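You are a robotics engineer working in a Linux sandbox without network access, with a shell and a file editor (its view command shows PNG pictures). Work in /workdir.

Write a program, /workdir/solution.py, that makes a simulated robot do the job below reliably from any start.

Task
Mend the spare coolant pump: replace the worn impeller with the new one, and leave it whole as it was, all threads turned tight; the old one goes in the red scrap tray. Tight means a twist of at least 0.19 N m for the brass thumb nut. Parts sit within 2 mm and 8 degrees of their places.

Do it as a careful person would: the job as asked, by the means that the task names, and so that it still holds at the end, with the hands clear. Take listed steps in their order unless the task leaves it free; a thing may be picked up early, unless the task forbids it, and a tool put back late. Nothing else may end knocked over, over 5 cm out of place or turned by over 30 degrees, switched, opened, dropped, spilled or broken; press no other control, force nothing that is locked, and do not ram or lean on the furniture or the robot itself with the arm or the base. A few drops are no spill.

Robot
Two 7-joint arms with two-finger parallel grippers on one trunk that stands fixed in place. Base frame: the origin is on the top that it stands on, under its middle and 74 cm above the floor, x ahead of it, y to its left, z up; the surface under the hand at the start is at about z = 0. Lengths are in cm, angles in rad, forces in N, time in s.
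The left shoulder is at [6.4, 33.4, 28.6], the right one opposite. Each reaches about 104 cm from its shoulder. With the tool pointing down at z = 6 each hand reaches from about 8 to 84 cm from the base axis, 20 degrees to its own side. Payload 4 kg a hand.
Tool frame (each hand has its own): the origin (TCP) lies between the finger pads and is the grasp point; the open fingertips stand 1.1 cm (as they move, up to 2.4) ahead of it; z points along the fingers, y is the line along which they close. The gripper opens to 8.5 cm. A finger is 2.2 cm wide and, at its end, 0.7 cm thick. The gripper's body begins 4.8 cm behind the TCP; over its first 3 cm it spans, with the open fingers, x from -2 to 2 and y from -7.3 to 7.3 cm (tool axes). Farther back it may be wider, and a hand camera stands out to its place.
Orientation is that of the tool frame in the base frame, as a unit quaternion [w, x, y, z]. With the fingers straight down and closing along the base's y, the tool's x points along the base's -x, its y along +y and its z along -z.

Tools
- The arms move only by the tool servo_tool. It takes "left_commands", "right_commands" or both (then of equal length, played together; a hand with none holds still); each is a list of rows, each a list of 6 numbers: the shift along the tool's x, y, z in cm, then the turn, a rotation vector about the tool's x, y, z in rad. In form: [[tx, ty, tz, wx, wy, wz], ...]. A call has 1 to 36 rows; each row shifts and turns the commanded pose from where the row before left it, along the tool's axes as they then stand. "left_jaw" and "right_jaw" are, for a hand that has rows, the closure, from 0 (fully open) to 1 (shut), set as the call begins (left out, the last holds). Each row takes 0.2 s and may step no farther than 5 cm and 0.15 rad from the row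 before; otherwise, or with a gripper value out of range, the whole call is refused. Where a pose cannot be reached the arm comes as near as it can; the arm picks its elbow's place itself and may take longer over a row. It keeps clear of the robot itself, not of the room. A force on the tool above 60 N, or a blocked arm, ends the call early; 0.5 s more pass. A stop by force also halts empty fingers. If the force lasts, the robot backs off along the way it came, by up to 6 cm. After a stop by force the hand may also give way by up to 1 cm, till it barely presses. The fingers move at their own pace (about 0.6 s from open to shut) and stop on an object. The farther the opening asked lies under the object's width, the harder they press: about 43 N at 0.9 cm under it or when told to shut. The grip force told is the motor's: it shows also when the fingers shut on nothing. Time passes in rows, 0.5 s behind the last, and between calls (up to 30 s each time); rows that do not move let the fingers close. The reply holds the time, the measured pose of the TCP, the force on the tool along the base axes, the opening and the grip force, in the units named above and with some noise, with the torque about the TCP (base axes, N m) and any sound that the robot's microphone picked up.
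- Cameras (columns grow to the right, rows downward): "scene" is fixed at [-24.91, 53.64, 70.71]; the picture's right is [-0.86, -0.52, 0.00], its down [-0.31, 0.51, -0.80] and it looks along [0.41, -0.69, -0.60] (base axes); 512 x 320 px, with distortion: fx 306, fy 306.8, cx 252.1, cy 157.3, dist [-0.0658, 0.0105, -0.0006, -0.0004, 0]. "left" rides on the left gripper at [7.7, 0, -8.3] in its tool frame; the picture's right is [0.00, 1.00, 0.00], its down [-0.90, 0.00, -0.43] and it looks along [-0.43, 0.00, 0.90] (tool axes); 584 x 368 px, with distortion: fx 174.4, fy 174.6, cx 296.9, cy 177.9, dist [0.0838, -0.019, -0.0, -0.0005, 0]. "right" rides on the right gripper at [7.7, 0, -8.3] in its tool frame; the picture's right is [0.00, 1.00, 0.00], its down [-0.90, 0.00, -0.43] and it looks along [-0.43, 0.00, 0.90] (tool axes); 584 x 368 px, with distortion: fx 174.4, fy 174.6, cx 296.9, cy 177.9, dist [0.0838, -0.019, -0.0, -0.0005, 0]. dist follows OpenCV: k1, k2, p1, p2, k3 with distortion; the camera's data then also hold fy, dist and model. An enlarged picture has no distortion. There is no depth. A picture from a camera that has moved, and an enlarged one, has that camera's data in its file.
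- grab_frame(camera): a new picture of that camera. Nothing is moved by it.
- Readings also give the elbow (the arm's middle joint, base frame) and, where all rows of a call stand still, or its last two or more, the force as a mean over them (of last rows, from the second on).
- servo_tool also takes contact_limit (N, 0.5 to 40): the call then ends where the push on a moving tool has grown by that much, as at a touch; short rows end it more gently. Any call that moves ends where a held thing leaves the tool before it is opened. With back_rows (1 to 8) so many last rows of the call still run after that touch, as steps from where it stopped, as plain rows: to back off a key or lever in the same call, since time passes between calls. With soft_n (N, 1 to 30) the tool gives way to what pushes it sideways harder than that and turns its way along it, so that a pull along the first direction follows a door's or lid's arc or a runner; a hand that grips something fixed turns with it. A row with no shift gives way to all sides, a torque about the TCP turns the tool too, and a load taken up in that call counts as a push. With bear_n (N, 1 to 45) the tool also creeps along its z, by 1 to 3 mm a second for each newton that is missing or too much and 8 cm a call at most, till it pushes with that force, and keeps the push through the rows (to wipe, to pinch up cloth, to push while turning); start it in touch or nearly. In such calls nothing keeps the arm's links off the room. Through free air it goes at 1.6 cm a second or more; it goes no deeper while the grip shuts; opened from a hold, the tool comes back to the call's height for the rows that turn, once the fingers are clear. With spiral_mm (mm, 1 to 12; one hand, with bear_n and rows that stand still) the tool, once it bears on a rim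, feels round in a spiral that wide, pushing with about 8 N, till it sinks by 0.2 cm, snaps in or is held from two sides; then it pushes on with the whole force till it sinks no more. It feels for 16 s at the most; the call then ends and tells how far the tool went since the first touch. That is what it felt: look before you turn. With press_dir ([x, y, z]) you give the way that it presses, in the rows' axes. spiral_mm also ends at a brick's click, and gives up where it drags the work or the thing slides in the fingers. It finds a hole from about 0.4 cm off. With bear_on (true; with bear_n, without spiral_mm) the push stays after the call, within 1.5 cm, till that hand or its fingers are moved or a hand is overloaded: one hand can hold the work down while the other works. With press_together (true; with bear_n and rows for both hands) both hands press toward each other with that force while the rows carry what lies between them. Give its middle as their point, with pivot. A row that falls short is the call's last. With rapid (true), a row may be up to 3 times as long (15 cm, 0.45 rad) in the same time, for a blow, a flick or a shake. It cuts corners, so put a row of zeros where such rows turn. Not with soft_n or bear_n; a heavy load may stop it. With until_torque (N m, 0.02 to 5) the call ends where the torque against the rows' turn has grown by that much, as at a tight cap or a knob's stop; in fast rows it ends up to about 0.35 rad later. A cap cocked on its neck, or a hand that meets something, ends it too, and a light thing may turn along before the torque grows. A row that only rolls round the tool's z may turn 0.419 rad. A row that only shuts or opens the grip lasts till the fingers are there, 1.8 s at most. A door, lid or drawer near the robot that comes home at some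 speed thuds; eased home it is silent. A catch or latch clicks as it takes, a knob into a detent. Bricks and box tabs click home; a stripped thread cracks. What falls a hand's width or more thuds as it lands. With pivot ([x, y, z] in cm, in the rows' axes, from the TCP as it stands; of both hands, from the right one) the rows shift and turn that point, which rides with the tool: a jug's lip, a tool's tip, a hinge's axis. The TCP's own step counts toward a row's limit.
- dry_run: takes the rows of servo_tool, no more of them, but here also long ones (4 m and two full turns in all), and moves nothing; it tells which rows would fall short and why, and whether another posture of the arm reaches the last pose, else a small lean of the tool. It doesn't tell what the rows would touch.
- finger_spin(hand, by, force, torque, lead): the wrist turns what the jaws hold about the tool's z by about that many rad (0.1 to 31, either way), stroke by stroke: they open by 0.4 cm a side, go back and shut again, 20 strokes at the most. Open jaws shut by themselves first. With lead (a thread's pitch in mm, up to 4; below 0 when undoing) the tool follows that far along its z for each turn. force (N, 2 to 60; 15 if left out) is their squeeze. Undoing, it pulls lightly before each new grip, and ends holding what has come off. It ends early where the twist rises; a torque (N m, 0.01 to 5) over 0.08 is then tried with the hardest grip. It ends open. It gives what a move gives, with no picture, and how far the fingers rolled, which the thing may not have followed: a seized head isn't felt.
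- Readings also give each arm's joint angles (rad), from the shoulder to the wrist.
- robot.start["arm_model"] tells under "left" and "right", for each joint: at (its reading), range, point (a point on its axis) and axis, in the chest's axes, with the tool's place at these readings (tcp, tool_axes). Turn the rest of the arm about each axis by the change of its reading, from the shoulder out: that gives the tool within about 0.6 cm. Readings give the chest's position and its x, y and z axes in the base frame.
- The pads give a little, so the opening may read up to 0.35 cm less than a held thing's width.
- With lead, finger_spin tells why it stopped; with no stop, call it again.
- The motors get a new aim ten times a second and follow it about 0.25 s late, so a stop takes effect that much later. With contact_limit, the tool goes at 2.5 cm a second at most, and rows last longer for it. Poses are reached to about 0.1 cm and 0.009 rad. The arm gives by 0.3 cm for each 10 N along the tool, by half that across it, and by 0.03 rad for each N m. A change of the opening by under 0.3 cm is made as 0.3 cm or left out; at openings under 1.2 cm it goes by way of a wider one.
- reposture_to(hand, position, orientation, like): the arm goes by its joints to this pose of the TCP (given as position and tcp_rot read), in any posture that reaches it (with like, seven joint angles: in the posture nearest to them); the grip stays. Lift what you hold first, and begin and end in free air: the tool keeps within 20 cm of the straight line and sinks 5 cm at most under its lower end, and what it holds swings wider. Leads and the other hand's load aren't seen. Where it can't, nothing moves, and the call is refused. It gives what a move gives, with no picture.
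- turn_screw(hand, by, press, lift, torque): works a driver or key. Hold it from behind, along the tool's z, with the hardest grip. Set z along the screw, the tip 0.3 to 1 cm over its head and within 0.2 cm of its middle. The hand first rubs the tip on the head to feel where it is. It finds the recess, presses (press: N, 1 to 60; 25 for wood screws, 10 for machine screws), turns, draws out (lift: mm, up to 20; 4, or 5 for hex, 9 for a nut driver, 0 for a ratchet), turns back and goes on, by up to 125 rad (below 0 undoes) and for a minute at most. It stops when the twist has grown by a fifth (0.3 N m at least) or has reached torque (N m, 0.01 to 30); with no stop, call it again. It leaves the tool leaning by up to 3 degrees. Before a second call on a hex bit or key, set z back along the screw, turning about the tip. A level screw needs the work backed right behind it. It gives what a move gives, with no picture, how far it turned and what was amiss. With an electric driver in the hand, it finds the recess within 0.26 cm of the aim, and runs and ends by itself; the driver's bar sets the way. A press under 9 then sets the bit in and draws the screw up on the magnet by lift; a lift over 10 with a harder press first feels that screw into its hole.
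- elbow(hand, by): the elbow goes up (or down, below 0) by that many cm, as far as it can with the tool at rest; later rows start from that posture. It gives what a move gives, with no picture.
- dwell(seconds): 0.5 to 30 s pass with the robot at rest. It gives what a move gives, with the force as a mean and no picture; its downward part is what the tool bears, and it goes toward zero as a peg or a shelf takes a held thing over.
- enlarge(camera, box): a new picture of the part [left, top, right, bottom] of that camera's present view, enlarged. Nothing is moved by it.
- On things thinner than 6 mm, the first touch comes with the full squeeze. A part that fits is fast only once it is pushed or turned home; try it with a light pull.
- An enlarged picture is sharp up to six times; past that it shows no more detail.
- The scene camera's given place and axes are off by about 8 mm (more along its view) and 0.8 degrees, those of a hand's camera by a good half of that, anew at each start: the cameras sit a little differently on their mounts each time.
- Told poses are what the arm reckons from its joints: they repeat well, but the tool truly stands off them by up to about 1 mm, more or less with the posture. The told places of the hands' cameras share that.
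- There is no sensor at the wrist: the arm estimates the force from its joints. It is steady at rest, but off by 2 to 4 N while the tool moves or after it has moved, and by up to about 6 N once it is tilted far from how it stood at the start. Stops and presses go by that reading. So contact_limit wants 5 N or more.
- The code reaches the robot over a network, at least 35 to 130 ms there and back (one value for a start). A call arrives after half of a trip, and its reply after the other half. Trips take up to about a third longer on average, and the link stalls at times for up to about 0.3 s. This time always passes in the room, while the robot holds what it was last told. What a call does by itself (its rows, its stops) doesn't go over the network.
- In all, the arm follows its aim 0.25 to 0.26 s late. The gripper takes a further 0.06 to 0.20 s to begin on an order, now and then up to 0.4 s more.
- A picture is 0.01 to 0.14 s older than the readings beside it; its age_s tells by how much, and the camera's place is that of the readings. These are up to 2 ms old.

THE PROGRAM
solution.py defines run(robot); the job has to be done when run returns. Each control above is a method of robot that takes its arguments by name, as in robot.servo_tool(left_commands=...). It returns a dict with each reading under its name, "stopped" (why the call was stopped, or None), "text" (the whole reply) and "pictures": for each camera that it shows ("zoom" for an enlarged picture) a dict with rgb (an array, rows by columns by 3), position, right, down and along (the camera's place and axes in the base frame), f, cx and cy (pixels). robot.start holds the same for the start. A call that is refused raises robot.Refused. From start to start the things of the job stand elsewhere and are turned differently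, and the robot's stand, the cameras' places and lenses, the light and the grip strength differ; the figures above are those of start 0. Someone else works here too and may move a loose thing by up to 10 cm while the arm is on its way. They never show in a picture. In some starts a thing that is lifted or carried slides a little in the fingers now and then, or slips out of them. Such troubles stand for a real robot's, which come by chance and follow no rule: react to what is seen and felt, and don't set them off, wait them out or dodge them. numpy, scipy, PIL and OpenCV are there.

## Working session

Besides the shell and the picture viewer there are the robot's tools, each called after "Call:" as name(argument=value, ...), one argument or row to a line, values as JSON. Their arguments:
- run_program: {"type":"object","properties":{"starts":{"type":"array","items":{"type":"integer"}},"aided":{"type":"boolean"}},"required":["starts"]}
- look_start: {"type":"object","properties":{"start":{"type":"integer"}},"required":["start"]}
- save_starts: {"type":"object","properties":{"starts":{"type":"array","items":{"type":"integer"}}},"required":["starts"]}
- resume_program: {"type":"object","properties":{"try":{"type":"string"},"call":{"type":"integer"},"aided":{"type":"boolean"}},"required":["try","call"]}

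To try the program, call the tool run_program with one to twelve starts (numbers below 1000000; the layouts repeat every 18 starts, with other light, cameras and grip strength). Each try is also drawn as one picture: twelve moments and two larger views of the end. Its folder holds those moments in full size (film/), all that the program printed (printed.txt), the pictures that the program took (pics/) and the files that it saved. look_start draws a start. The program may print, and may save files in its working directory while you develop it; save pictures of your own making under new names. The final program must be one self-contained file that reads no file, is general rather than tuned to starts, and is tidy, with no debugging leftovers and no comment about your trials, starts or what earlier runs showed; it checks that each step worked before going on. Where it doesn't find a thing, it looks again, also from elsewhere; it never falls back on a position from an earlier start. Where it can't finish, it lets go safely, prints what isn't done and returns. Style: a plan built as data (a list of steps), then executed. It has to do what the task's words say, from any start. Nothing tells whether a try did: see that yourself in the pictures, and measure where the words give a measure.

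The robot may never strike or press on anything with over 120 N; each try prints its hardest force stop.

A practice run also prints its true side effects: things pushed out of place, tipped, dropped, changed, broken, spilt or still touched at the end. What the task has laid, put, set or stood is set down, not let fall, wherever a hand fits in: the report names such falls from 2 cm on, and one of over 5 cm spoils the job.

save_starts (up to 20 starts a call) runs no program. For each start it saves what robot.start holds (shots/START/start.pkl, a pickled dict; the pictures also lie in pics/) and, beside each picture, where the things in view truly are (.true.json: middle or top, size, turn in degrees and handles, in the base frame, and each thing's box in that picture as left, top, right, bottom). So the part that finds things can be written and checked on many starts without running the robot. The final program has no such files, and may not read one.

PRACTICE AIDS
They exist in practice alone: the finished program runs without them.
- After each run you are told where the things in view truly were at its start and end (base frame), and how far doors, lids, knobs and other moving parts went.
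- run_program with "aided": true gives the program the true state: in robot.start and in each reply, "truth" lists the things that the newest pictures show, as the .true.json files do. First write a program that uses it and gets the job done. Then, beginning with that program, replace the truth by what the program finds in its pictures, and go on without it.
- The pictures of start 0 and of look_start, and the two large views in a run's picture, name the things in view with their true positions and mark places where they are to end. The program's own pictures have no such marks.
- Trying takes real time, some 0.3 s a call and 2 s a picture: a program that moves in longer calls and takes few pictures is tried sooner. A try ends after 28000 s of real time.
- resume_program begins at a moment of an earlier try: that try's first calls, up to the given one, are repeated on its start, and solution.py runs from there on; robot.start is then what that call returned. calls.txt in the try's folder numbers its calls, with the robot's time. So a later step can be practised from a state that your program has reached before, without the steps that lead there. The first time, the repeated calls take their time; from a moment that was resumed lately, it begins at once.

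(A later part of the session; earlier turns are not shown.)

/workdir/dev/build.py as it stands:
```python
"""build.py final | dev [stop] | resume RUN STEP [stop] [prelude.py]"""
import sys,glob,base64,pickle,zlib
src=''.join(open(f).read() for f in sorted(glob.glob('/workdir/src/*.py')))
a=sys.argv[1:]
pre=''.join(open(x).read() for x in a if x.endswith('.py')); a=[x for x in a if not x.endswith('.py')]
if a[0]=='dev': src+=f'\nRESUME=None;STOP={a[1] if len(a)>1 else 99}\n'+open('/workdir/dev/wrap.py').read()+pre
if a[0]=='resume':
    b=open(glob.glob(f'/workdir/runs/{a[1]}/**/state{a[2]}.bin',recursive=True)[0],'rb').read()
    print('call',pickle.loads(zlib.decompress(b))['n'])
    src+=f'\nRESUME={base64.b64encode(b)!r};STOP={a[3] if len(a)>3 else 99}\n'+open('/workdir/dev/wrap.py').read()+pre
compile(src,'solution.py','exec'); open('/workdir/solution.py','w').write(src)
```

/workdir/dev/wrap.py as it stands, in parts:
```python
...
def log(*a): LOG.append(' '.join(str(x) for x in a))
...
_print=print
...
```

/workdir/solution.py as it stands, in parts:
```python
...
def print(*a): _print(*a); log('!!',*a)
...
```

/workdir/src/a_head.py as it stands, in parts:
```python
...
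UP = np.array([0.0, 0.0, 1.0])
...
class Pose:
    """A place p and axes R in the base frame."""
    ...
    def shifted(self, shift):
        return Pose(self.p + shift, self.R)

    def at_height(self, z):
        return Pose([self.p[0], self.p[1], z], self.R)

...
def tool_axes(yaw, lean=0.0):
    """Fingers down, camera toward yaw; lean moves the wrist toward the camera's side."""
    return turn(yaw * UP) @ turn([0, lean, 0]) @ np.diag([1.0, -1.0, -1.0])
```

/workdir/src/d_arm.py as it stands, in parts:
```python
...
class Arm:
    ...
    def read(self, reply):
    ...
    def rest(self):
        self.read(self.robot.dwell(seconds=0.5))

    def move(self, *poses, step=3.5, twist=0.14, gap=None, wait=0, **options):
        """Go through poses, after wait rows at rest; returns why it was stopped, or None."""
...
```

Call:
run_program(
  starts=[0,12,7,1],
  aided=true,
)

```text
start 0: the program ran to its end; ended at 735 s after 386 calls; force stops 0; side effects: none; picture: runs/025_start0/film.png
truly, at the start (base frame, cm): new impeller middle [15.1, -25.6, 1.3], turned 58.0 degrees; pump cover middle [11.2, -10.0, 12.7], turned -90.0 degrees; brass thumb nut middle [11.2, -4.2, 12.5], turned -90.0 degrees; brass thumb nut middle [11.2, -15.8, 12.5], turned -90.0 degrees; red scrap tray top [9.3, 17.2, 0.4], turned -83.0 degrees; leaflet middle [41.6, -38.2, 13.3], turned -105.0 degrees
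truly, at the end (base frame, cm): new impeller middle [11.2, -10.0, 10.6], turned 89.0 degrees; pump cover middle [11.2, -9.9, 12.7], turned -90.0 degrees; white shaft cap middle [11.2, -10.0, 12.6], turned -90.0 degrees; brass thumb nut middle [11.2, -4.2, 12.4], turned -7.0 degrees; brass thumb nut middle [11.2, -15.8, 12.4], turned -1.0 degrees; worn impeller middle [10.4, 16.7, 1.7], turned -145.0 degrees; red scrap tray top [9.3, 17.2, 0.4], turned -83.0 degrees; red scrap tray middle [9.3, 17.2, 1.5], turned -83.0 degrees
screw the near nut tight: the near nut slipped out of the fingers
done

start 12: the program ran to its end; ended at 905 s after 493 calls; force stops 0; side effects: none; picture: runs/025_start12/film.png
truly, at the start (base frame, cm): new impeller middle [23.4, 55.1, 1.3], turned 110.0 degrees; pump cover middle [13.8, 20.0, 12.7], turned 90.0 degrees; brass thumb nut middle [13.8, 14.2, 12.5], turned 90.0 degrees; red scrap tray top [18.7, -5.3, 0.4], turned 61.0 degrees; red scrap tray middle [18.7, -5.3, 1.5], turned 61.0 degrees
truly, at the end (base frame, cm): new impeller middle [13.8, 20.0, 10.6], turned 0.0 degrees; pump cover middle [13.8, 20.1, 12.7], turned 90.0 degrees; white shaft cap middle [13.8, 20.0, 12.6], turned 90.0 degrees; brass thumb nut middle [13.8, 14.2, 12.4], turned 24.0 degrees; brass thumb nut middle [13.8, 25.8, 12.5], turned 149.0 degrees; worn impeller middle [18.6, -5.4, 1.7], turned 90.0 degrees; red scrap tray top [18.7, -5.3, 0.4], turned 61.0 degrees; red scrap tray middle [18.7, -5.3, 1.5], turned 61.0 degrees
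fit the new impeller: the fingers did not close on the new impeller
done

start 7: the program ran to its end; ended at 801 s after 398 calls; force stops 0; side effects: none; picture: runs/025_start7/film.png
truly, at the start (base frame, cm): new impeller middle [16.5, -4.8, 1.3], turned -36.0 degrees; pump cover middle [8.8, 10.0, 12.7], turned 90.0 degrees; brass thumb nut middle [8.8, 4.2, 12.5], turned 90.0 degrees; brass thumb nut middle [8.8, 15.8, 12.5], turned 90.0 degrees; red scrap tray top [1.0, -16.2, 0.4], turned 59.0 degrees
truly, at the end (base frame, cm): new impeller middle [8.8, 10.0, 10.6], turned 0.0 degrees; pump cover middle [8.8, 10.0, 12.7], turned 90.0 degrees; white shaft cap middle [8.8, 10.0, 12.6], turned 90.0 degrees; brass thumb nut middle [8.8, 4.2, 12.4], turned 4.0 degrees; brass thumb nut middle [8.8, 15.8, 12.4], turned 11.0 degrees; worn impeller middle [0.3, -15.6, 1.7], turned -120.0 degrees; red scrap tray top [1.0, -16.2, 0.4], turned 59.0 degrees
put on the cover: the arm finds no way there
done

start 1: the program ran to its end; ended at 509 s after 473 calls; force stops 0; side effects: pump impeller is still touched; picture: runs/025_start1/film.png
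truly, at the start (base frame, cm): new impeller middle [2.1, 21.5, 1.3], turned 20.0 degrees; pump cover middle [13.8, 15.0, 12.7], turned 90.0 degrees; brass thumb nut middle [13.8, 9.2, 12.5], turned 90.0 degrees; brass thumb nut middle [13.8, 20.8, 12.5], turned 90.0 degrees; red scrap tray top [11.3, -17.0, 0.4], turned 120.0 degrees; red scrap tray middle [11.3, -17.0, 1.5], turned 120.0 degrees
truly, at the end (base frame, cm): new impeller middle [2.5, 21.6, 5.0], turned 12.0 degrees; pump cover middle [21.0, 31.6, 1.8], turned 120.0 degrees; white shaft cap middle [24.0, -7.5, 0.7], turned 90.0 degrees; brass thumb nut middle [22.6, 3.0, 0.8], turned 35.0 degrees; brass thumb nut middle [17.8, -2.9, 0.8], turned 88.0 degrees; worn impeller middle [11.8, -16.2, 1.7], turned 180.0 degrees; red scrap tray top [11.3, -17.0, 0.4], turned 120.0 degrees; leaflet middle [-21.6, 35.4, 13.3], turned 99.0 degrees; red scrap tray middle [11.3, -17.0, 1.5], turned 120.0 degrees
fit the new impeller: the arm finds no way there
fit the new impeller: the arm finds no way there
fit the new impeller: the arm finds no way there
fit the new impeller: the arm finds no way there
fit the new impeller: the arm finds no way there
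GAVE UP at 6
```

```bash
cd /workdir; cat > dev/lg.sh <<'E'
#!/bin/bash
# lg.sh RUN PATTERN before after
grep -v ' pic[0-9]*$' /workdir/runs/$1/log.txt | sed -E 's/stopped in row ([0-9]+) \((left|right) hand\): /S\1 /; s/the force on the tool changed.*/contact/; s/the torque grew.*/torque/; s/ +/ /g; s/servo //' | grep -m${5:-1} -B$3 -A$4 -- "$2" | cut -c1-${W:-190}
E
chmod +x dev/lg.sh; dev/lg.sh 025_start0 '!! screw' 9 16; echo; dev/lg.sh 025_start12 '== step 6' 0 60
```

```text
 #304 t579.5 l 1 [22.49 -0.1 6.76] y0.1 t0.1 F [-1.1 -0.5 0.7] g 3.71 0 e65 
 locate nut_edges [22.49 -0.06 -0.02] y-89.5 t0.0 sup 0.94 d [-0. -0. -0.02]
 inspect near nut [22.49 -0.06 0. ] y-89.5 t0.0 true [([22.5, -0.1, 0.8], 13.0, 0), ([11.2, -15.8, 12.4], -1.0, 0)]
 #307 t581.6 l 1 [22.51 0.02 4.11] y-0.0 t0.4 F [-1.5 0.1 -0.5] g 3.71 0 e64 
 #308 t582.4 l 1 [22.47 -0.14 4.26] y0.1 t0.2 F [-1.8 0.5 0.2] g 3.71 0 e64 
 #309 t583.8 l 4 [22.4 -0.04 2.73] y-0.0 t0.2 F [ 0. -0.8 0.6] g 3.71 0 e63 
 #310 t585.0 l 1 [22.41 -0.08 2.78] y0.1 t0.2 F [ 0. -0.6 0.2] g 2.5 43 e63 
 #311 t586.2 l 3 [22.48 -0.09 3.75] y0.1 t0.2 F [-1.8 0. -1.2] g 2.5 43 e63 
 #313 t587.7 l 10 [22.55 0.04 15.78] y0.1 t0.1 F [-1.5 -0.1 -0.5] g 0.0 31 e68 ['S4 the held thing left the tool; the commanded pose is now the measured one']
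!! screw the near nut tight: the near nut slipped out of the fingers
 #314 t588.9 l 1 [22.55 0.03 15.79] y0.1 t0.2 F [-1.7 0. -0.5] g 1.28 0 e68 
 #315 t591.7 l 11 [22.54 0.04 20.76] y0.1 t0.2 F [-1.2 1.5 0.4] g 1.28 0 e69 
 #317 t593.0 l 2 [22.66 0.04 26.99] y0.1 t0.2 F [-0.6 0.6 1.4] g 1.28 0 e70 
 locate nut_edges [22.58 -0.19 -0. ] y-89.4 t0.0 sup 0.89 d [ 0.08 -0.06 -0. ]
 inspect near nut [22.58 -0.19 0. ] y-89.4 t0.0 true [([22.6, -0.2, 0.8], 12.0, 0), ([11.2, -15.8, 12.4], -1.0, 0)]
 #322 t596.5 l 6 [22.5 -0.26 6.75] y-0.0 t0.4 F [-0.5 -1.8 0.9] g 3.68 0 e65 
 locate nut_edges [22.55 -0.22 0. ] y-89.5 t0.0 sup 0.87 d [-0.04 -0.03 0. ]
 inspect near nut [22.55 -0.22 0. ] y-89.5 t0.0 true [([22.6, -0.2, 0.8], 12.0, 0), ([11.2, -15.8, 12.4], -1.0, 0)]
 #326 t598.7 l 1 [22.55 -0.23 6.77] y0.0 t0.2 F [ 0. -0.8 0.9] g 3.68 0 e65 
 locate nut_edges [22.6 -0.23 -0.01] y-89.4 t0.0 sup 0.90 d [ 0.05 -0.01 -0.01]
 inspect near nut [22.6 -0.23 0. ] y-89.4 t0.0 true [([22.6, -0.2, 0.8], 12.0, 0), ([11.2, -15.8, 12.4], -1.0, 0)]
 #329 t600.8 l 1 [22.59 -0.22 4.21] y-0.0 t0.2 F [1. 1. 0.9] g 3.68 0 e64 
 #330 t602.2 l 4 [22.61 -0.21 2.72] y0.0 t0.1 F [-0.5 -0.7 -0.3] g 3.68 0 e63 
 #331 t603.2 l 1 [22.6 -0.2 2.72] y0.0 t0.1 F [-0.6 -0.4 -0.5] g 2.5 43 e63 
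 #332 t604.4 l 3 [22.61 -0.19 3.7 ] y0.0 t0.1 F [-1.6 1.8 0.3] g 2.5 43 e63 
 #334 t607.2 l 10 [11.22 -4.1 18.01] y-2.4 t0.3 F [-1.8 0. -0.3] g 2.5 43 e69 

== step 6 fit the new impeller at call 233 t 420.5 cpu 14
 #235 t430.0 r 36 [23.91 54.29 7.87] y74.8 t39.7 F [ 1.5 -1.4 -0.2] g 3.48 0 e39 
 locate impeller_edges [23.44 55.06 0. ] y109.6 t0.1 sup 0.84 d [-0.76 -0.24 0. ]
 inspect new impeller [23.44 55.06 0. ] y109.6 t0.0 true [([23.4, 55.1, 1.3], 110.0, 0)]
 #238 t432.1 r 1 [23.8 54.14 7.25] y74.8 t39.7 F [ 0.9 -2.5 -0.7] g 3.48 0 e39 
 #239 t432.8 r 1 [23.81 54.14 7.24] y74.7 t39.7 F [ 0.9 -2.4 -0.7] g 3.48 0 e39 
 #240 t433.6 r 1 [23.8 54.14 7.24] y74.7 t39.7 F [ 0.9 -2.4 -0.7] g 3.48 0 e39 
 #241 t434.4 r 8 [23.8 54.14 7.24] y74.7 t39.7 F [ 0.9 -2.5 -0.7] g 3.48 0 e39 
 #242 t435.5 r 1 [23.8 54.14 7.24] y74.7 t39.7 F [ 0.9 -2.5 -0.7] g 0.0 37 e39 
!! fit the new impeller: the fingers did not close on the new impeller
 #243 t436.5 r 1 [23.81 54.14 7.24] y74.7 t39.7 F [ 0.9 -2.5 -0.7] g 1.27 0 e39 
 #244 t439.4 r 11 [23.8 54.17 12.3 ] y74.7 t39.7 F [-1.2 -1.8 -1.8] g 1.27 0 e41 
 #246 t442.3 r 10 [23.37 54.1 8.21] y90.4 t39.8 F [ 0.1 -2.7 -0.7] g 3.48 0 e40 
 locate impeller_edges [23.46 55.06 0. ] y110.0 t0.0 sup 0.89 d [ 0.02 -0. 0. ]
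 inspect new impeller [23.46 55.06 0. ] y110.0 t0.0 true [([23.4, 55.1, 1.3], 110.0, 0)]
 #249 t444.3 r 1 [23.44 54.25 5.68] y89.7 t40.5 F [ 0.8 -1.1 -0.4] g 3.48 0 e39 
 #250 t445.1 r 1 [23.41 53.95 5.29] y89.8 t39.8 F [-0.2 -1.9 0.3] g 3.48 0 e39 
 #251 t445.9 r 1 [23.55 54.12 5.42] y90.4 t39.7 F [ 0.2 -0.4 -1.3] g 3.48 0 e39 
 #252 t447.2 r 4 [23.41 54.1 4.26] y89.9 t40.1 F [ 0.2 -1. -0.2] g 3.48 0 e38 
 #253 t448.4 r 1 [23.4 54.1 4.26] y89.9 t40.1 F [-0.4 -1.6 0.1] g 2.21 46 e38 
 #254 t449.5 r 3 [23.46 54.13 5.26] y89.8 t40.1 F [-0.1 -2. -2.4] g 2.21 46 e39 
 #256 t456.7 r 22 [24.57 4.25 16.08] y9.7 t40.2 F [ 0.7 -1.8 -1.6] g 2.21 46 e57 
 #258 t460.9 r 3 [24.56 4.48 8.28] y9.6 t40.1 F [ 3. -1.6 -1.3] g 2.21 46 e59 
 #259 t463.3 r 1 [24.48 4.33 5.74] y9.9 t40.1 F [ 1.6 -2.1 -0.7] g 2.21 45 e59 
 #260 t465.9 r 12 [24.62 4.36 4.34] y9.7 t40.2 F [ 2.3 -0.7 0.7] g 2.21 46 e58 ['S10 contact
 #261 t466.9 r 1 [24.62 4.36 4.33] y9.7 t40.2 F [ 2.5 -0.9 0.3] g 3.48 0 e58 
 #262 t468.1 r 3 [24.52 4.36 8.34] y9.8 t40.0 F [ 0.6 -0.7 0. ] g 3.48 0 e62 
 locate impeller_edges [25.55 4.52 -0.02] y29.8 t0.0 sup 0.79 d [-0.03 0.04 -0.02]
 inspect new impeller [25.55 4.52 0. ] y29.8 t0.0 true [([25.5, 4.6, 1.3], 30.0, 0)]
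 #266 t473.8 r 18 [25.57 4.6 8.04] y44.8 t0.3 F [ 1.6 -1. 0.1] g 3.48 0 e63 
 locate impeller_edges [25.57 4.55 -0.01] y29.9 t0.1 sup 0.79 d [ 0.02 0.03 -0.01]
 inspect new impeller [25.57 4.55 0. ] y29.9 t0.0 true [([25.5, 4.6, 1.3], 30.0, 0)]
 #269 t475.9 r 1 [25.55 4.55 5.3 ] y45.3 t0.3 F [ 2.7 -2.6 0.8] g 3.48 0 e62 
 #270 t477.2 r 4 [25.61 4.53 4.05] y45.2 t0.1 F [ 1.2 -1. 0.4] g 3.48 0 e61 
 #271 t478.4 r 1 [25.61 4.54 4.04] y44.8 t0.1 F [ 0.9 -0.8 -0.3] g 2.16 46 e61 
 #272 t479.6 r 3 [25.56 4.51 5.08] y44.7 t0.1 F [ 2.4 -1.3 -2.6] g 2.16 46 e62 
 #274 t482.6 r 12 [13.7 19.95 18.54] y15.1 t0.4 F [ 2.6 -3.2 -1. ] g 2.16 46 e62 
 locate impeller_edges [13.74 19.9 14.52] y0.2 t0.5 sup 0.89 d [ 0.02 -0.03 0.01]
 held [-0.01 0. 4.03] y15.0 t0.2 true [([13.6, 19.9, 15.8], 0.0, 0)]
 #277 t484.8 r 1 [13.86 20.03 17.07] y14.6 t0.5 F [ 1.8 -1.3 -0.1] g 2.16 46 e62 
 #278 t490.8 r 27 [13.91 20. 13.31] y14.9 t0.2 F [ 1.7 -2.3 2.3] g 2.16 46 e61 
 #279 t492.2 r 1 [13.91 19.99 13.3 ] y14.9 t0.2 F [ 2. -1.2 -0.8] g 3.48 0 e61 
 #280 t493.3 r 3 [13.9 20. 17.06] y14.9 t0.2 F [ 2.4 -0.6 -0.9] g 3.48 0 e62 
== step 7 put on the shaft cap at call 280 t 493.3 cpu 15
 #281 t495.9 repos l 0 [51.44 50.35 67.2 ] y156.6 t42.5 F [ 0.8 -0.8 -2.1] g 8.53 0 e69 
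 #283 t500.1 r 18 [ 2.99 11.94 6.68] y90.2 t0.4 F [ 1.7 -1.1 0.1] g 2.89 0 e61 
 locate cap_edges [ 3.03 11.95 0.02] y179.6 t0.0 sup 0.90 d [ 0.02 -0.01 0.02]
 inspect cap [ 3.03 11.95 0. ] y179.6 t0.0 true [([3.0, 12.0, 0.7], -180.0, 0)]
 #287 t502.2 r 1 [ 3. 12.04 6.66] y90.0 t0.1 F [ 1. -1.2 0.6] g 2.89 0 e61 
 locate cap_edges [ 3.03 11.98 0.03] y179.4 t0.1 sup 0.94 d [-0. 0.02 0.03]
 inspect cap [ 3.03 11.98 0. ] y179.4 t0.0 true [([3.0, 12.0, 0.7], -180.0, 0)]
 #290 t504.3 r 1 [ 3.01 11.87 4.07] y90.0 t0.2 F [ 3.3 -1.7 0.6] g 2.89 0 e60 
 #291 t505.0 r 1 [ 3.08 12.06 4.21] y90.0 t0.1 F [ 2.2 -1.8 0.9] g 2.89 0 e60 
 #292 t505.8 r 1 [ 2.98 11.99 4.07] y90.2 t0.4 F [ 1.9 -2.6 -1.5] g 2.89 0 e60 
 #293 t507.2 r 4 [ 3.08 11.98 2.69] y90.0 t0.3 F [ 2.3 -2.5 1.7] g 2.89 0 e59 
 #294 t508.3 r 1 [ 3.08 11.99 2.7 ] y90.0 t0.3 F [ 2.3 -2.3 1.9] g 1.61 46 e59 
 #295 t509.5 r 3 [ 3.07 11.95 3.68] y90.0 t0.3 F [ 0.8 -1.3 0.7] g 1.61 46 e59 
 #296 t512.0 repos l 0 [44.07 50.55 74.52] y153.8 t51.4 F [-0.7 1.3 -2.2] g 8.53 0 e70 
 #298 t516.7 r 20 [13.86 19.92 17.38] y0.1 t0.7 F [ 1.6 -1.1 -0.7] g 1.61 46 e62 
 locate cap_edges [13.84 19.92 14.63] y89.6 t0.3 sup 0.91 d [-0.03 -0.05 0. ]
 held [-0.03 0. 2.7 ] y-89.4 t0.3 true [([13.8, 19.9, 15.3], 90.0, 0)]
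```

```bash
cd /workdir && dev/lg.sh 025_start7 '!! put' 12 22; echo;  dev/lg.sh 025_start1 '== step 6' 0 34
```

```text
== step 9 put on the cover at call 230 t 431.1 cpu 14
 #231 t433.0 repos l 0 [53.22 49.47 65.42] y-116.9 t39.6 F [ 0.4 -0.8 0. ] g 8.53 0 e69 
 #233 t435.9 r 11 [-6.18 22.46 7.51] y0.2 t0.2 F [ 0.3 -0.2 0.3] g 5.15 0 e57 
 locate cover_edges [-6.08 22.52 -0.01] y179.9 t0.1 sup 1.00 d [ 0.01 -0. -0.01]
 inspect cover [-6.08 22.52 0. ] y179.9 t0.0 true [([-6.2, 22.6, 1.8], 180.0, 0)]
 #237 t438.1 r 1 [-6.08 22.53 7.48] y0.2 t0.2 F [-0.4 -0.6 -0.7] g 5.15 0 e57 
 locate cover_edges [-6.06 22.53 -0. ] y179.8 t0.1 sup 0.98 d [ 0.01 0.01 -0. ]
 inspect cover [-6.06 22.53 0. ] y179.8 t0.0 true [([-6.2, 22.6, 1.8], 180.0, 0)]
 #240 t440.4 r 1 [-6.05 22.52 6.33] y-0.3 t0.4 F [-0.7 -0.7 0.8] g 5.15 0 e56 
 #241 t442.6 r 8 [-6.09 22.54 3.45] y0.2 t0.3 F [-0.3 -0.1 -0.9] g 5.15 0 e55 
 #242 t443.8 r 1 [-6.08 22.54 3.58] y0.2 t0.3 F [-0.2 -0.6 -1.1] g 3.77 44 e55 
 #243 t444.9 r 3 [-6.07 22.51 4.49] y0.2 t0.3 F [ 0. -1. -3.3] g 3.77 44 e55 
!! put on the cover: the arm finds no way there
 #244 t447.7 r 11 [-6.14 22.6 9.44] y0.2 t0.2 F [-0.3 -1.1 -2.7] g 3.77 44 e57 
 #246 t456.0 r 36 [ 5.98 14.37 23.53] y90.4 t0.3 F [-0.6 -1.2 -2.4] g 3.77 44 e66 
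 #247 t457.8 r 6 [-4.33 22.49 15.59] y90.4 t0.3 F [ 0.1 -1.1 -2.5] g 3.77 44 e60 
 #249 t459.1 r 3 [-4.56 22.4 7.56] y90.3 t0.3 F [ 0.2 -0.4 -1.6] g 3.77 44 e56 
 #250 t460.7 r 1 [-4.48 22.55 5.06] y90.3 t0.3 F [ 0.3 -0.6 -2.6] g 3.77 44 e55 
 #251 t463.7 r 12 [-4.47 22.54 3.57] y90.3 t0.3 F [-0.7 -0.6 -2.6] g 3.77 44 e55 ['S12 contact
 #252 t464.7 r 1 [-4.48 22.55 3.58] y90.3 t0.3 F [-0.6 -0.7 -1.2] g 5.15 0 e55 
 #253 t465.9 r 3 [-4.48 22.48 7.55] y90.3 t0.2 F [ 0.4 0.1 -0.7] g 5.15 0 e57 
 locate cover_edges [-4.49 22.53 -0.03] y-90.0 t0.0 sup 1.00 d [-0.04 -0.02 -0.03]
 inspect cover [-4.49 22.53 0. ] y-90.0 t0.0 true [([-4.6, 22.6, 1.8], -90.0, 0)]
 #257 t476.2 r 36 [ 3.41 16.33 22.9 ] y-0.0 t0.2 F [-1. -1.3 -0.8] g 5.15 0 e65 
 #258 t478.9 r 7 [-4.48 22.55 7.48] y0.1 t0.1 F [ 0.6 -0.1 0.8] g 5.15 0 e57 
 locate cover_edges [-4.47 22.55 -0.01] y-89.9 t0.1 sup 0.98 d [ 0.01 0.01 -0.01]
 inspect cover [-4.47 22.55 0. ] y-89.9 t0.0 true [([-4.6, 22.6, 1.8], -90.0, 0)]
 #262 t481.2 r 1 [-4.44 22.52 7.57] y0.1 t0.1 F [ 0.9 -0.1 0.6] g 5.15 0 e57 
 locate cover_edges [-4.44 22.52 -0. ] y-89.9 t0.1 sup 0.99 d [ 0.04 -0.03 -0. ]
 inspect cover [-4.44 22.52 0. ] y-89.9 t0.0 true [([-4.6, 22.6, 1.8], -90.0, 0)]
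 #265 t483.3 r 1 [-4.42 22.57 6.38] y-0.2 t0.0 F [ 0.3 -0.7 -0.4] g 5.15 0 e56 
 #266 t485.5 r 8 [-4.44 22.47 3.38] y0.0 t0.2 F [-0.4 -1. -0.3] g 5.15 0 e55 
 #267 t486.6 r 1 [-4.44 22.47 3.49] y0.1 t0.2 F [ 1.3 -1.5 2. ] g 3.77 44 e55 
 #268 t487.8 r 3 [-4.44 22.41 4.36] y0.0 t0.2 F [ 0.2 -0.7 -2.7] g 3.77 44 e55 
 #270 t495.7 r 36 [ 8.92 10.03 21.05] y179.9 t0.5 F [-0.7 -0.9 -1.3] g 3.77 44 e65 

== step 6 fit the new impeller at call 186 t 375.2 cpu 12
 #187 t378.6 repos l 0 [53.07 49.58 65.5 ] y165.5 t39.9 F [ 0.4 0.4 -1.3] g 8.51 0 e69 
 #189 t386.1 r 34 [ 2.18 21.81 8.02] y-150.1 t0.4 F [-0.6 -0.8 2.6] g 3.47 0 e51 
 locate impeller_edges [ 2.1 21.49 -0.01] y110.2 t0.0 sup 0.81 d [-0.22 -0.39 -0.01]
 inspect new impeller [ 2.1 21.49 0. ] y110.2 t0.0 true [([2.1, 21.5, 1.3], 20.0, 0)]
 #193 t395.4 r 36 [ 2.13 21.48 17.78] y135.2 t0.5 F [ 0.1 -2.6 2.5] g 3.47 0 e58 
 #194 t396.6 r 3 [ 2.17 21.41 8.1 ] y135.2 t0.4 F [-0.9 0.6 1.5] g 3.47 0 e54 
 locate impeller_edges [ 2.13 21.48 -0.04] y110.6 t0.1 sup 0.81 d [ 0.03 -0.01 -0.04]
 inspect new impeller [ 2.13 21.48 0. ] y110.6 t0.0 true [([2.1, 21.5, 1.3], 20.0, 0)]
 #197 t399.0 r 1 [ 2.08 21.5 5.28] y135.2 t0.1 F [-0.2 -1. 0.5] g 3.47 0 e53 
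 #198 t400.4 r 4 [ 2.11 21.55 4.02] y134.7 t0.1 F [-0.3 0.7 2.3] g 3.47 0 e52 
 #199 t401.6 r 1 [ 2.11 21.55 4.04] y134.7 t0.0 F [-0.4 0.4 1.9] g 2.21 49 e52 
 #200 t402.8 r 3 [ 2.14 21.58 5.07] y134.7 t0.1 F [-1.8 -1. -2.1] g 2.21 49 e53 
 #201 t405.4 repos l 0 [45.52 51. 73.08] y165.1 t49.9 F [-0.9 0.4 -0.8] g 8.51 0 e70 
 #202 dry 19 7, 8, 9, 10, 11, 12, 13, 14, 15, 16, 17, 18, 19 (row 1: the arm would meet the other arm; short by 11.4 cm and 0.0 rad; another posture of the arm reaches the last pose)
 #203 dry 22 , 11, 12, 13, 14, 15, 16, 17, 18, 19, 20, 21, 22 (row 1: the arm would meet the other arm; short by 11.4 cm and 0.0 rad; another posture of the arm reaches the last pose)
 #204 dry 17 4, 5, 6, 7, 8, 9, 10, 11, 12, 13, 14, 15, 16, 17 (row 1: the arm would meet the other arm; short by 11.4 cm and 0.0 rad; another posture of the arm reaches the last pose)
 #205 dry 13 right hand would fall short: row 1, 2, 3, 4 (row 1: the arm would meet the other arm; short by 11.4 cm and 0.0 rad; another posture of the arm reaches the last pose)
 #206 dry 29 all short: row 1, 2, 3, 4, 5, 6, 7, 8, 9, 10, 11 (row 1: the arm would meet the other arm; short by 11.4 cm and 0.0 rad; another posture of the arm reaches the last pose)
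 #207 dry 23 ow 1, 2, 3, 4, 5, 6, 7, 8, 9, 10, 11, 12, 13, 14 (row 1: the arm would meet the other arm; short by 11.4 cm and 0.0 rad; another posture of the arm reaches the last pose)
 #208 dry 25 , 6, 7, 8, 9, 10, 11, 12, 13, 14, 15, 16, 17, 18 (row 1: the arm would meet the other arm; short by 11.4 cm and 0.0 rad; another posture of the arm reaches the last pose)
!! fit the new impeller: the arm finds no way there
 #209 t409.2 r 11 [ 2.17 21.49 9.54] y134.7 t0.1 F [-2.3 -2.1 -1.4] g 2.21 48 e55 
 #210 dry 20 right hand would fall short: row 1 (row 1: the arm would meet the other arm; short by 11.5 cm and 0.0 rad; another posture of the arm reaches the last pose)
 #211 dry 21 , 10, 11, 12, 13, 14, 15, 16, 17, 18, 19, 20, 21 (row 1: the arm would meet the other arm; short by 11.5 cm and 0.0 rad; another posture of the arm reaches the last pose)
 #212 dry 21 , 10, 11, 12, 13, 14, 15, 16, 17, 18, 19, 20, 21 (row 1: the arm would meet the other arm; short by 11.5 cm and 0.0 rad; another posture of the arm reaches the last pose)
 #213 dry 21 right hand would fall short: row 1 (row 1: the arm would meet the other arm; short by 11.5 cm and 0.0 rad; another posture of the arm reaches the last pose)
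 #214 dry 20 8, 9, 10, 11, 12, 13, 14, 15, 16, 17, 18, 19, 20 (row 1: the arm would meet the other arm; short by 11.5 cm and 0.0 rad; another posture of the arm reaches the last pose)
 #215 dry 28 , 17, 18, 19, 20, 21, 22, 23, 24, 25, 26, 27, 28 (row 1: the arm would meet the other arm; short by 11.5 cm and 0.0 rad; another posture of the arm reaches the last pose)
 #216 dry 25 right hand would fall short: row 1 (row 1: the arm would meet the other arm; short by 11.5 cm and 0.0 rad; another posture of the arm reaches the last pose)
 #217 dry 22 , 11, 12, 13, 14, 15, 16, 17, 18, 19, 20, 21, 22 (row 1: the arm would meet the other arm; short by 11.5 cm and 0.0 rad; another posture of the arm reaches the last pose)
 #218 dry 18 , 6, 7, 8, 9, 10, 11, 12, 13, 14, 15, 16, 17, 18 (row 1: the arm would meet the other arm; short by 11.5 cm and 0.0 rad; another posture of the arm reaches the last pose)
 #219 dry 21 right hand would fall short: row 1 (row 1: the arm would meet the other arm; short by 11.5 cm and 0.0 rad; another posture of the arm reaches the last pose)
 #220 dry 20 8, 9, 10, 11, 12, 13, 14, 15, 16, 17, 18, 19, 20 (row 1: the arm would meet the other arm; short by 11.5 cm and 0.0 rad; another posture of the arm reaches the last pose)
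 #221 dry 28 , 17, 18, 19, 20, 21, 22, 23, 24, 25, 26, 27, 28 (row 1: the arm would meet the other arm; short by 11.5 cm and 0.0 rad; another posture of the arm reaches the last pose)
```

```bash
cd /workdir && for s in 0 7 12; do W=140 dev/lg.sh 025_start$s ' held ' 0 3 9 | grep -v '^--' | grep -v ' 0 e[0-9]'; done; dev/lg.sh 025_start12 '== step 8' 0 6;  dev/lg.sh 025_start12 '== step 11' 14 0; dev/lg.sh 025_start12 '== step 12' 9 9
```

```text
 held [-0.05 0.01 4.08] y121.8 t0.3 true [([11.2, -10.0, 16.0], 90.0, 0)]
 #196 t379.9 l 1 [ 11.24 -10. 17.11] y32.0 t0.2 F [-0.6 0.9 -1.5] g 2.18 42 e67 
 #197 t385.9 l 27 [11.25 -9.96 13.38] y31.5 t0.5 F [-2.4 1.7 4.1] g 2.18 43 e66 
 held [-0.02 0.02 2.73] y90.2 t0.3 true [([11.2, -10.1, 15.4], -90.0, 0)]
 #216 t404.7 l 1 [11.16 -9.94 15.81] y0.0 t0.1 F [-1.8 1.2 1.1] g 1.6 43 e66 
 #217 t407.5 l 10 [ 11.16 -10. 14.76] y0.1 t0.5 F [-1.8 0.2 2.2] g 1.6 42 e66 ['S10 contact
 held [0.05 0.01 3.54] y89.5 t0.0 true [([11.1, -9.9, 17.0], -90.0, 0)]
 #241 t435.6 l 1 [11.14 -9.94 17.22] y-0.3 t0.1 F [-1. -0.4 -0.9] g 3.78 43 e67 
 #242 t440.7 l 21 [11.17 -9.9 14.47] y-0.5 t0.3 F [-0.6 1.4 -2.2] g 3.78 42 e66 ['S21 contact
 held [-0.06 0. 2.76] y89.6 t0.1 true [([22.5, -0.1, 0.8], 13.0, 0), ([11.2, -15.8, 15.9], 23.0, 0)]
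 #262 t462.1 l 1 [ 11.32 -15.77 16.44] y-3.7 t0.3 F [-1.6 -0.1 -1.3] g 2.43 43 e64 
 #263 t465.1 l 12 [ 11.25 -15.79 15.06] y-4.2 t0.1 F [-1.5 1.6 4.5] g 2.43 43 e64 
 #313 t587.7 l 10 [22.55 0.04 15.78] y0.1 t0.1 F [-1.5 -0.1 -0.5] g 0.0 31 e68 ['S4 the held thing left the tool; the commanded pose is now 
!! screw the near nut tight: the near nut slipped out of the fingers
 held [-0.03 0.01 2.73] y89.4 t0.2 true [([11.2, -4.1, 16.0], 10.0, 0), ([11.2, -15.8, 12.4], -1.0, 0)]
 #337 t609.4 l 1 [11.17 -4.25 16.37] y-1.9 t0.4 F [-1.4 -0.3 -1.5] g 2.5 43 e68 
 #338 t610.1 l 1 [11.23 -4.07 16.52] y-1.9 t0.3 F [-1.3 1.5 0.4] g 2.5 43 e68 
 #339 t610.9 l 1 [11.2 -4.22 16.37] y-1.8 t0.4 F [ 0.4 2. -0.8] g 2.5 43 e68 
 held [0.06 0.03 4.07] y-54.1 t0.4 true [([8.8, 10.2, 15.8], -1.0, 0)]
 #202 t393.4 r 1 [ 8.73 9.84 17.16] y35.7 t0.3 F [ 0.3 0. -2.3] g 2.16 44 e67 
 #203 t399.7 r 28 [ 8.8 9.9 13.37] y35.7 t0.3 F [ 0. -0.2 -0.1] g 2.16 44 e66 ['S28 contact
 held [0. 0.02 2.71] y-89.5 t0.5 true [([8.8, 10.0, 15.4], 90.0, 1)]
 #222 t418.1 r 1 [ 8.81 9.98 15.81] y-0.2 t0.5 F [-1.4 -0.1 -0.2] g 1.61 44 e66 
 #223 t421.2 r 11 [ 8.79 9.96 14.72] y-0.2 t0.5 F [-0.7 -0.4 0.3] g 1.61 44 e66 ['S11 contact
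 held [-0.03 -0.01 3.5 ] y90.0 t0.2 true [([8.8, 10.1, 17.1], 90.0, 1)]
 #274 t498.6 r 1 [ 8.85 9.91 17.12] y180.0 t0.3 F [-1. -1.2 -2.8] g 3.77 44 e64 
 #275 t503.4 r 21 [ 8.83 9.96 14.38] y180.0 t0.1 F [ 0.2 -1. 1.7] g 3.77 44 e63 
 held [-0.06 0.02 2.76] y-89.3 t0.3 true [([19.4, 21.0, 0.8], 34.0, 0), ([8.8, 15.8, 15.9], 31.0, 0)]
 #296 t534.4 r 1 [ 8.92 15.79 16.47] y-3.6 t0.2 F [-0.9 -1.1 -1.5] g 2.44 44 e64 
 #297 t537.8 r 12 [ 8.91 15.74 15.07] y-3.6 t0.1 F [-1. -1.5 0.2] g 2.44 44 e64 ['S12 contact
 held [0.08 0.03 2.82] y-29.8 t0.5 true [([8.9, 4.2, 16.0], 30.0, 0), ([8.8, 15.8, 12.4], 11.0, 0)]
 #351 t672.2 r 1 [ 8.83 4.18 16.5 ] y-4.2 t0.7 F [-0.4 -1.7 -0.8] g 2.44 44 e68 
 #352 t675.5 r 12 [ 8.79 4.14 15.13] y-4.2 t0.6 F [-1. -0.4 0.7] g 2.44 44 e68 ['S12 contact
 held [-0.01 0. 4.03] y15.0 t0.2 true [([13.6, 19.9, 15.8], 0.0, 0)]
 #277 t484.8 r 1 [13.86 20.03 17.07] y14.6 t0.5 F [ 1.8 -1.3 -0.1] g 2.16 46 e62 
 #278 t490.8 r 27 [13.91 20. 13.31] y14.9 t0.2 F [ 1.7 -2.3 2.3] g 2.16 46 e61 
 held [-0.03 0. 2.7 ] y-89.4 t0.3 true [([13.8, 19.9, 15.3], 90.0, 0)]
 #301 t518.7 r 1 [13.91 19.93 15.83] y-0.5 t0.3 F [ 2.8 -2. -0.2] g 1.61 46 e62 
 #302 t521.7 r 11 [13.9 20.02 14.72] y0.2 t0.2 F [ 1.6 -2.7 1.4] g 1.61 46 e61 ['S11 contact
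 held [ 0.05 -0.01 3.47] y-119.6 t0.1 true [([13.8, 20.0, 17.0], 90.0, 0)]
 #329 t555.9 r 1 [13.76 20.03 17.25] y-29.8 t0.2 F [ 4. -1.2 -0.6] g 3.77 46 e62 
 #330 t561.2 r 22 [13.84 20.07 14.38] y-29.8 t0.1 F [ 2. -0.9 -0.2] g 3.77 46 e61 ['S22 contact
 held [0.3 0. 2.91] y-89.8 t9.7 true [([25.4, 10.6, 0.8], 43.0, 0), ([13.9, 25.8, 16.1], 158.0, 0)]
 #350 t583.3 r 1 [14.11 25.85 16.6 ] y2.3 t9.8 F [ 2.7 -3.1 -1.1] g 2.44 46 e57 
 #351 t586.5 r 12 [14.07 25.8 15.2 ] y2.3 t9.9 F [ 1. -3.1 2.6] g 2.44 46 e57 ['S12 contact
 held [-0.08 0.01 2.72] y-89.9 t0.3 true [([13.7, 14.2, 15.9], 44.0, 0), ([13.8, 25.8, 12.5], 149.0, 0)]
 #441 t765.2 r 1 [13.93 14.32 16.37] y0.9 t0.5 F [ 1.3 -2. 1.1] g 2.47 46 e64 
 #442 t765.9 r 1 [13.93 14.11 16.48] y0.3 t0.3 F [ 0.6 -1.2 -1.1] g 2.47 45 e65 
 #443 t766.7 r 1 [13.96 14.25 16.41] y0.9 t0.3 F [ 1. -2.7 0.3] g 2.47 46 e65 
== step 8 press the shaft cap home at call 304 t 524.0 cpu 16
 #306 t525.4 r 1 [13.9 19.99 18.58] y-0.3 t0.2 F [ 1.4 -1.3 0.4] g 0.0 34 e63 
 #307 t526.5 r 3 [13.89 20.02 16.48] y0.3 t0.0 F [ 2.1 -2.2 1.6] g 0.0 34 e62 
 #308 t530.9 r 19 [13.86 20.05 15.65] y-0.3 t0.3 F [ 1. -7.8 20.7] g 0.0 36 e62 ['heard: snap']
 #309 t531.8 r 1 [13.85 19.99 17.4 ] y0.3 t0.5 F [ 2.7 -2. 1.3] g 0.0 34 e62 
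== step 9 put on the cover at call 309 t 531.8 cpu 16
 #310 t535.1 repos l 0 [36.97 42.45 80.98] y140.0 t59.0 F [-0.2 1.2 -1.9] g 8.53 0 e70 
 #409 t718.9 r 8 [13.99 25.53 14.54] y-68.1 t9.7 F [ 2.9 -3. -1.2] g 2.47 46 e60 
 #410 t722.3 r 8 [13.97 25.98 14.65] y11.9 t10.0 F [ 1.4 -2.4 0.2] g 3.77 0 e56 
 #411 t724.9 r 8 [13.91 25.7 14.74] y-68.2 t10.1 F [-2.3 4.6 0.1] g 2.47 46 e60 
 #412 t728.1 r 8 [14.24 25.71 14.59] y12.2 t9.4 F [-0.6 -0.7 -1. ] g 3.69 0 e56 
 #413 t730.7 r 8 [13.97 25.58 14.61] y-68.6 t10.2 F [ 4. 3.1 -0.5] g 2.44 45 e60 
 #414 t733.3 r 8 [14.06 25.88 14.74] y11.8 t9.5 F [ 2.2 -1.9 0.5] g 3.72 0 e56 
 #415 t735.9 r 8 [13.96 25.63 14.7 ] y-68.1 t10.1 F [ 2.8 -0.1 2.2] g 2.47 46 e60 
 #416 t738.2 r 8 [14.1 25.79 14.56] y12.0 t10.0 F [ 2.4 -0.5 -0.3] g 3.77 0 e56 
 #417 t740.0 r 8 [14.02 25.82 14.51] y5.2 t9.7 F [-0.6 -1.4 0.6] g 2.44 46 e56 ['S4 torque
 #418 t741.1 r 1 [14.02 25.82 14.5 ] y5.2 t9.7 F [-0.3 -0.4 -0.7] g 3.77 0 e56 
 #419 t742.3 r 3 [14.15 25.81 14.73] y12.1 t9.7 F [ 2.9 -1.8 0.5] g 3.77 0 e56 
 #420 t744.4 r 18 [14.1 25.82 14.6 ] y7.4 t9.8 F [ 1.8 -0.3 -0.5] g 2.47 46 e56 ['S5 torque
 #421 t745.5 r 1 [14.2 25.89 14.59] y7.5 t9.9 F [ 3. -1.1 0.8] g 3.64 0 e56 
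 #422 t746.7 r 3 [14.17 25.84 18.63] y7.5 t9.8 F [ 3.2 -1.4 -0.5] g 3.69 0 e57 
== step 11 screw the near nut tight at call 422 t 746.7 cpu 17
 #474 t870.5 r 19 [13.88 14.2 14.48] y-168.7 t0.3 F [ 2. -1.9 1.4] g 3.77 0 e62 
 #475 t876.1 r 19 [13.85 14.21 14.53] y-39.3 t0.3 F [ 2.3 -0.6 -0.9] g 2.44 46 e63 
 #476 t881.6 r 19 [13.83 14.17 14.52] y-169.6 t0.4 F [ 0.9 -1.6 0.4] g 3.72 0 e62 
 #477 t884.2 r 19 [13.88 14.18 14.52] y140.7 t0.2 F [ 2. -1.6 0.1] g 2.47 46 e63 ['S7 torque
 #478 t885.2 r 1 [13.87 14.18 14.52] y141.2 t0.2 F [ 1.8 -2. -0.1] g 3.77 0 e63 
 #479 t886.9 r 6 [13.83 14.22 14.42] y-169.1 t0.2 F [ 1.7 -2.2 -0.3] g 3.77 0 e62 
 #480 t889.2 r 17 [13.89 14.18 14.5 ] y172.8 t0.2 F [ 0.4 -1.7 -1.2] g 2.39 46 e62 ['S7 torque
 #481 t890.1 r 1 [13.9 14.18 14.5 ] y173.3 t0.1 F [ 0.5 -2.4 -1.2] g 3.72 0 e62 
 #482 t891.3 r 3 [13.86 14.21 18.5 ] y173.3 t0.1 F [ 1.9 -2.2 -0.7] g 3.72 0 e64 
== step 12 check the closed pump at call 482 t 891.3 cpu 18
 #483 t892.7 r 1 [13.83 14.21 18.46] y173.3 t0.2 F [ 1.5 -2. -0.5] g 8.53 0 e64 
 #485 t898.6 r 26 [13.95 19.98 21.08] y0.2 t0.2 F [ 2. -2. 0.6] g 8.53 0 e63 
 locate nut_edges [13.87 14.16 11.75] y89.6 t0.0 sup 0.82 d [ 0.02 -0.04 0.03]
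 inspect near nut [13.87 14.16 11.72] y89.6 t0.0 true [([13.8, 14.2, 12.4], 24.0, 0), ([13.8, 25.8, 12.5], 149.0, 0)]
 locate nut_edges [13.89 25.77 11.74] y89.7 t0.0 sup 0.85 d [ 0. -0.02 0.02]
 inspect far nut [13.89 25.77 11.72] y89.7 t0.0 true [([13.8, 14.2, 12.4], 24.0, 0), ([13.8, 25.8, 12.5], 149.0, 0)]
 locate cover_edges [13.85 20.04 10.89] y89.3 t0.1 sup 0.76 d [-0.02 0.05 -0.01]
 inspect cover [13.85 20.04 10.9 ] y89.3 t0.0 true [([13.8, 20.1, 12.7], 90.0, 0)]
== step 13 take the hand clear at call 491 t 902.2 cpu 19
```

```bash
cd /workdir && cat > dev/p1.py <<'E'
def prelude(job):
    A=job.arm; G=Pose([22,5,20],tool_axes(0)); A.move(A.pose.at_height(20),G); A.rest()
    def raw(rows): A.read(A.robot.servo_tool(left_commands=rows))
    for mode in ('rel','meas','rest'):
        _print(mode)
        for k in range(8):
            T=G.shifted(-1.5*UP*((k+1)%2))
            if mode=='rel': raw([[0,0,.3*(-1)**k,0,0,0]]*5)
            else: A.move(T,step=.31)
            a=A.pose.p-T.p; b=c=''
            if mode!='meas': A.rest(); b=A.pose.p-T.p; A.rest(); c=A.pose.p-T.p
            _print(a,b,c)
E
python3 dev/build.py resume 024_start0 1 1 dev/p1.py
```

```text
call 43
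```

Call:
resume_program(
  try="runs/024_start0",
  call=43,
  aided=true,
)

```text
start 0: the program ran to its end; ended at 125 s after 58 calls; force stops 0; side effects: none; picture: runs/026_start0/film.png
truly, at the start (base frame, cm): new impeller middle [15.1, -25.6, 1.3], turned 58.0 degrees; pump cover middle [11.2, -10.0, 12.7], turned -90.0 degrees; brass thumb nut middle [11.2, -4.2, 12.5], turned -90.0 degrees; brass thumb nut middle [11.2, -15.8, 12.5], turned -90.0 degrees; red scrap tray top [9.3, 17.2, 0.4], turned -83.0 degrees; leaflet middle [41.6, -38.2, 13.3], turned -105.0 degrees
truly, at the end (base frame, cm): new impeller middle [15.1, -25.6, 1.3], turned 58.0 degrees; pump cover middle [11.2, -10.0, 12.7], turned -90.0 degrees; white shaft cap middle [11.2, -10.0, 12.6], turned -90.0 degrees; brass thumb nut middle [11.2, -4.2, 12.5], turned -90.0 degrees; brass thumb nut middle [11.2, -15.8, 12.5], turned -90.0 degrees; worn impeller middle [11.2, -10.0, 10.6], turned -90.0 degrees; red scrap tray top [9.3, 17.2, 0.4], turned -83.0 degrees; red scrap tray middle [9.3, 17.2, 1.5], turned -83.0 degrees
rel
[ 0.13 -0.09 -0.04] [ 0.13 -0.11 -0.01] [ 0.13 -0.11 -0.02]
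[ 0.14 -0.06  0.  ] [ 0.14 -0.05 -0.03] [ 0.14 -0.05 -0.02]
[ 0.1  -0.04 -0.02] [ 0.11 -0.05  0.  ] [ 0.11 -0.05 -0.01]
[ 0.02 -0.08  0.02] [ 0.02 -0.08 -0.01] [ 0.02 -0.08 -0.01]
[ 0.13 -0.08  0.04] [ 0.14 -0.1   0.07] [ 0.14 -0.09  0.06]
[ 0.1  -0.08  0.01] [ 0.11 -0.07 -0.02] [ 0.1  -0.07 -0.01]
[ 0.08 -0.09  0.03] [ 0.09 -0.1   0.04] [ 0.09 -0.1   0.04]
[ 0.01 -0.11  0.07] [ 0.02 -0.1   0.03] [ 0.02 -0.1   0.04]
meas
[ 0.07 -0.02 -0.03]  
[0.05 0.04 0.05]  
[-0.08 -0.07 -0.08]  
[ 0.   -0.05  0.01]  
[0.07 0.06 0.01]  
[-0.02  0.05 -0.02]  
[ 0.01 -0.02 -0.05]  
[ 0.   -0.02  0.07]  
rest
[-0.03  0.01 -0.02] [-0.04 -0.02  0.02] [-0.04 -0.02  0.01]
[ 0.   -0.07  0.09] [ 0.01 -0.06  0.05] [ 0.01 -0.07  0.05]
[ 0.01  0.01 -0.04] [ 0.    0.01 -0.02] [ 0.    0.01 -0.02]
[ 0.01  0.05 -0.01] [ 0.01  0.05 -0.06] [ 0.01  0.05 -0.05]
[0.03 0.01 0.05] [0.03 0.01 0.05] [0.03 0.01 0.05]
[-0.06 -0.06  0.  ] [-0.05 -0.04 -0.04] [-0.05 -0.05 -0.04]
[ 0.04 -0.01  0.04] [ 0.05 -0.01  0.03] [ 0.05 -0.01  0.03]
[-0.06  0.03 -0.05] [-0.05  0.04 -0.08] [-0.05  0.04 -0.07]
done
```

```bash
cd /workdir && cat > /tmp/x2.py <<'E'
import numpy as np
def run(robot):
    def S(rows,**k): return robot.servo_tool(left_commands=rows,**k)
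    def nut(r): return [t['yaw'] for t in r['truth'] if t['name']=='brass thumb nut'][0]
    def meas(n=24):
        v=[robot.dwell(seconds=.5) for k in range(n)]; t=[r['left_ft_torque'][2] for r in v]
        print('nut',150-nut(v[-1]),'tw %.3f sd %.3f'%(np.mean(t),np.std(t)),'gap',v[-1]['left_finger_gap'])
    def roll(a,step=.03):
        n=int(abs(a)/step)+1; return S([[0,0,0,0,0,a/n]]*n)
    roll(-1.0); roll(.3); meas()
    for a in (.35,.13,.13,.13,.1,.1): roll(a); meas()
    for step in (.05,.15,.3,.41):
        S([[0]*6],left_jaw=.6); roll(-1.5,.3); S([[0]*6],left_jaw=1); r=roll(1.5,step); print(step,150-nut(r),[l for l in r['text'].split('\n') if l.startswith('heard')])
E
cp /tmp/x2.py solution.py
```

```text
(no output)
```

Call:
resume_program(
  try="runs/021_start0",
  call=362,
  aided=true,
)

```text
start 0: the program ran to its end; ended at 802 s after 192 calls; force stops 0; side effects: pump nut is still touched; picture: runs/027_start0/film.png
truly, at the start (base frame, cm): new impeller middle [15.1, -25.6, 1.3], turned 58.0 degrees; pump cover middle [11.2, -10.0, 12.7], turned -90.0 degrees; brass thumb nut middle [11.2, -4.2, 12.5], turned -90.0 degrees; brass thumb nut middle [11.2, -15.8, 12.5], turned -90.0 degrees; red scrap tray top [9.3, 17.2, 0.4], turned -83.0 degrees; leaflet middle [41.6, -38.2, 13.3], turned -105.0 degrees
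truly, at the end (base frame, cm): pump cover middle [11.2, -10.1, 12.7], turned -90.0 degrees; white shaft cap middle [11.2, -10.0, 12.6], turned -78.0 degrees; brass thumb nut middle [11.2, -4.2, 12.4], turned 119.0 degrees; brass thumb nut middle [25.0, -10.1, 0.8], turned 151.0 degrees; worn impeller middle [9.1, 13.6, 1.7], turned 180.0 degrees; red scrap tray top [9.3, 17.2, 0.4], turned -83.0 degrees; red scrap tray middle [9.3, 17.2, 1.5], turned -83.0 degrees
nut -20.0 tw -0.039 sd 0.016 gap 2.4
nut 0.0 tw 0.098 sd 0.020 gap 2.4
nut 7.0 tw 0.107 sd 0.025 gap 2.4
nut 13.0 tw -0.062 sd 0.078 gap 2.4
nut 19.0 tw 0.177 sd 0.078 gap 2.4
nut 24.0 tw 0.179 sd 0.096 gap 2.43
nut 28.0 tw 0.268 sd 0.047 gap 2.43
0.05 29.0 []
0.15 30.0 []
0.3 30.0 []
0.41 31.0 []
```

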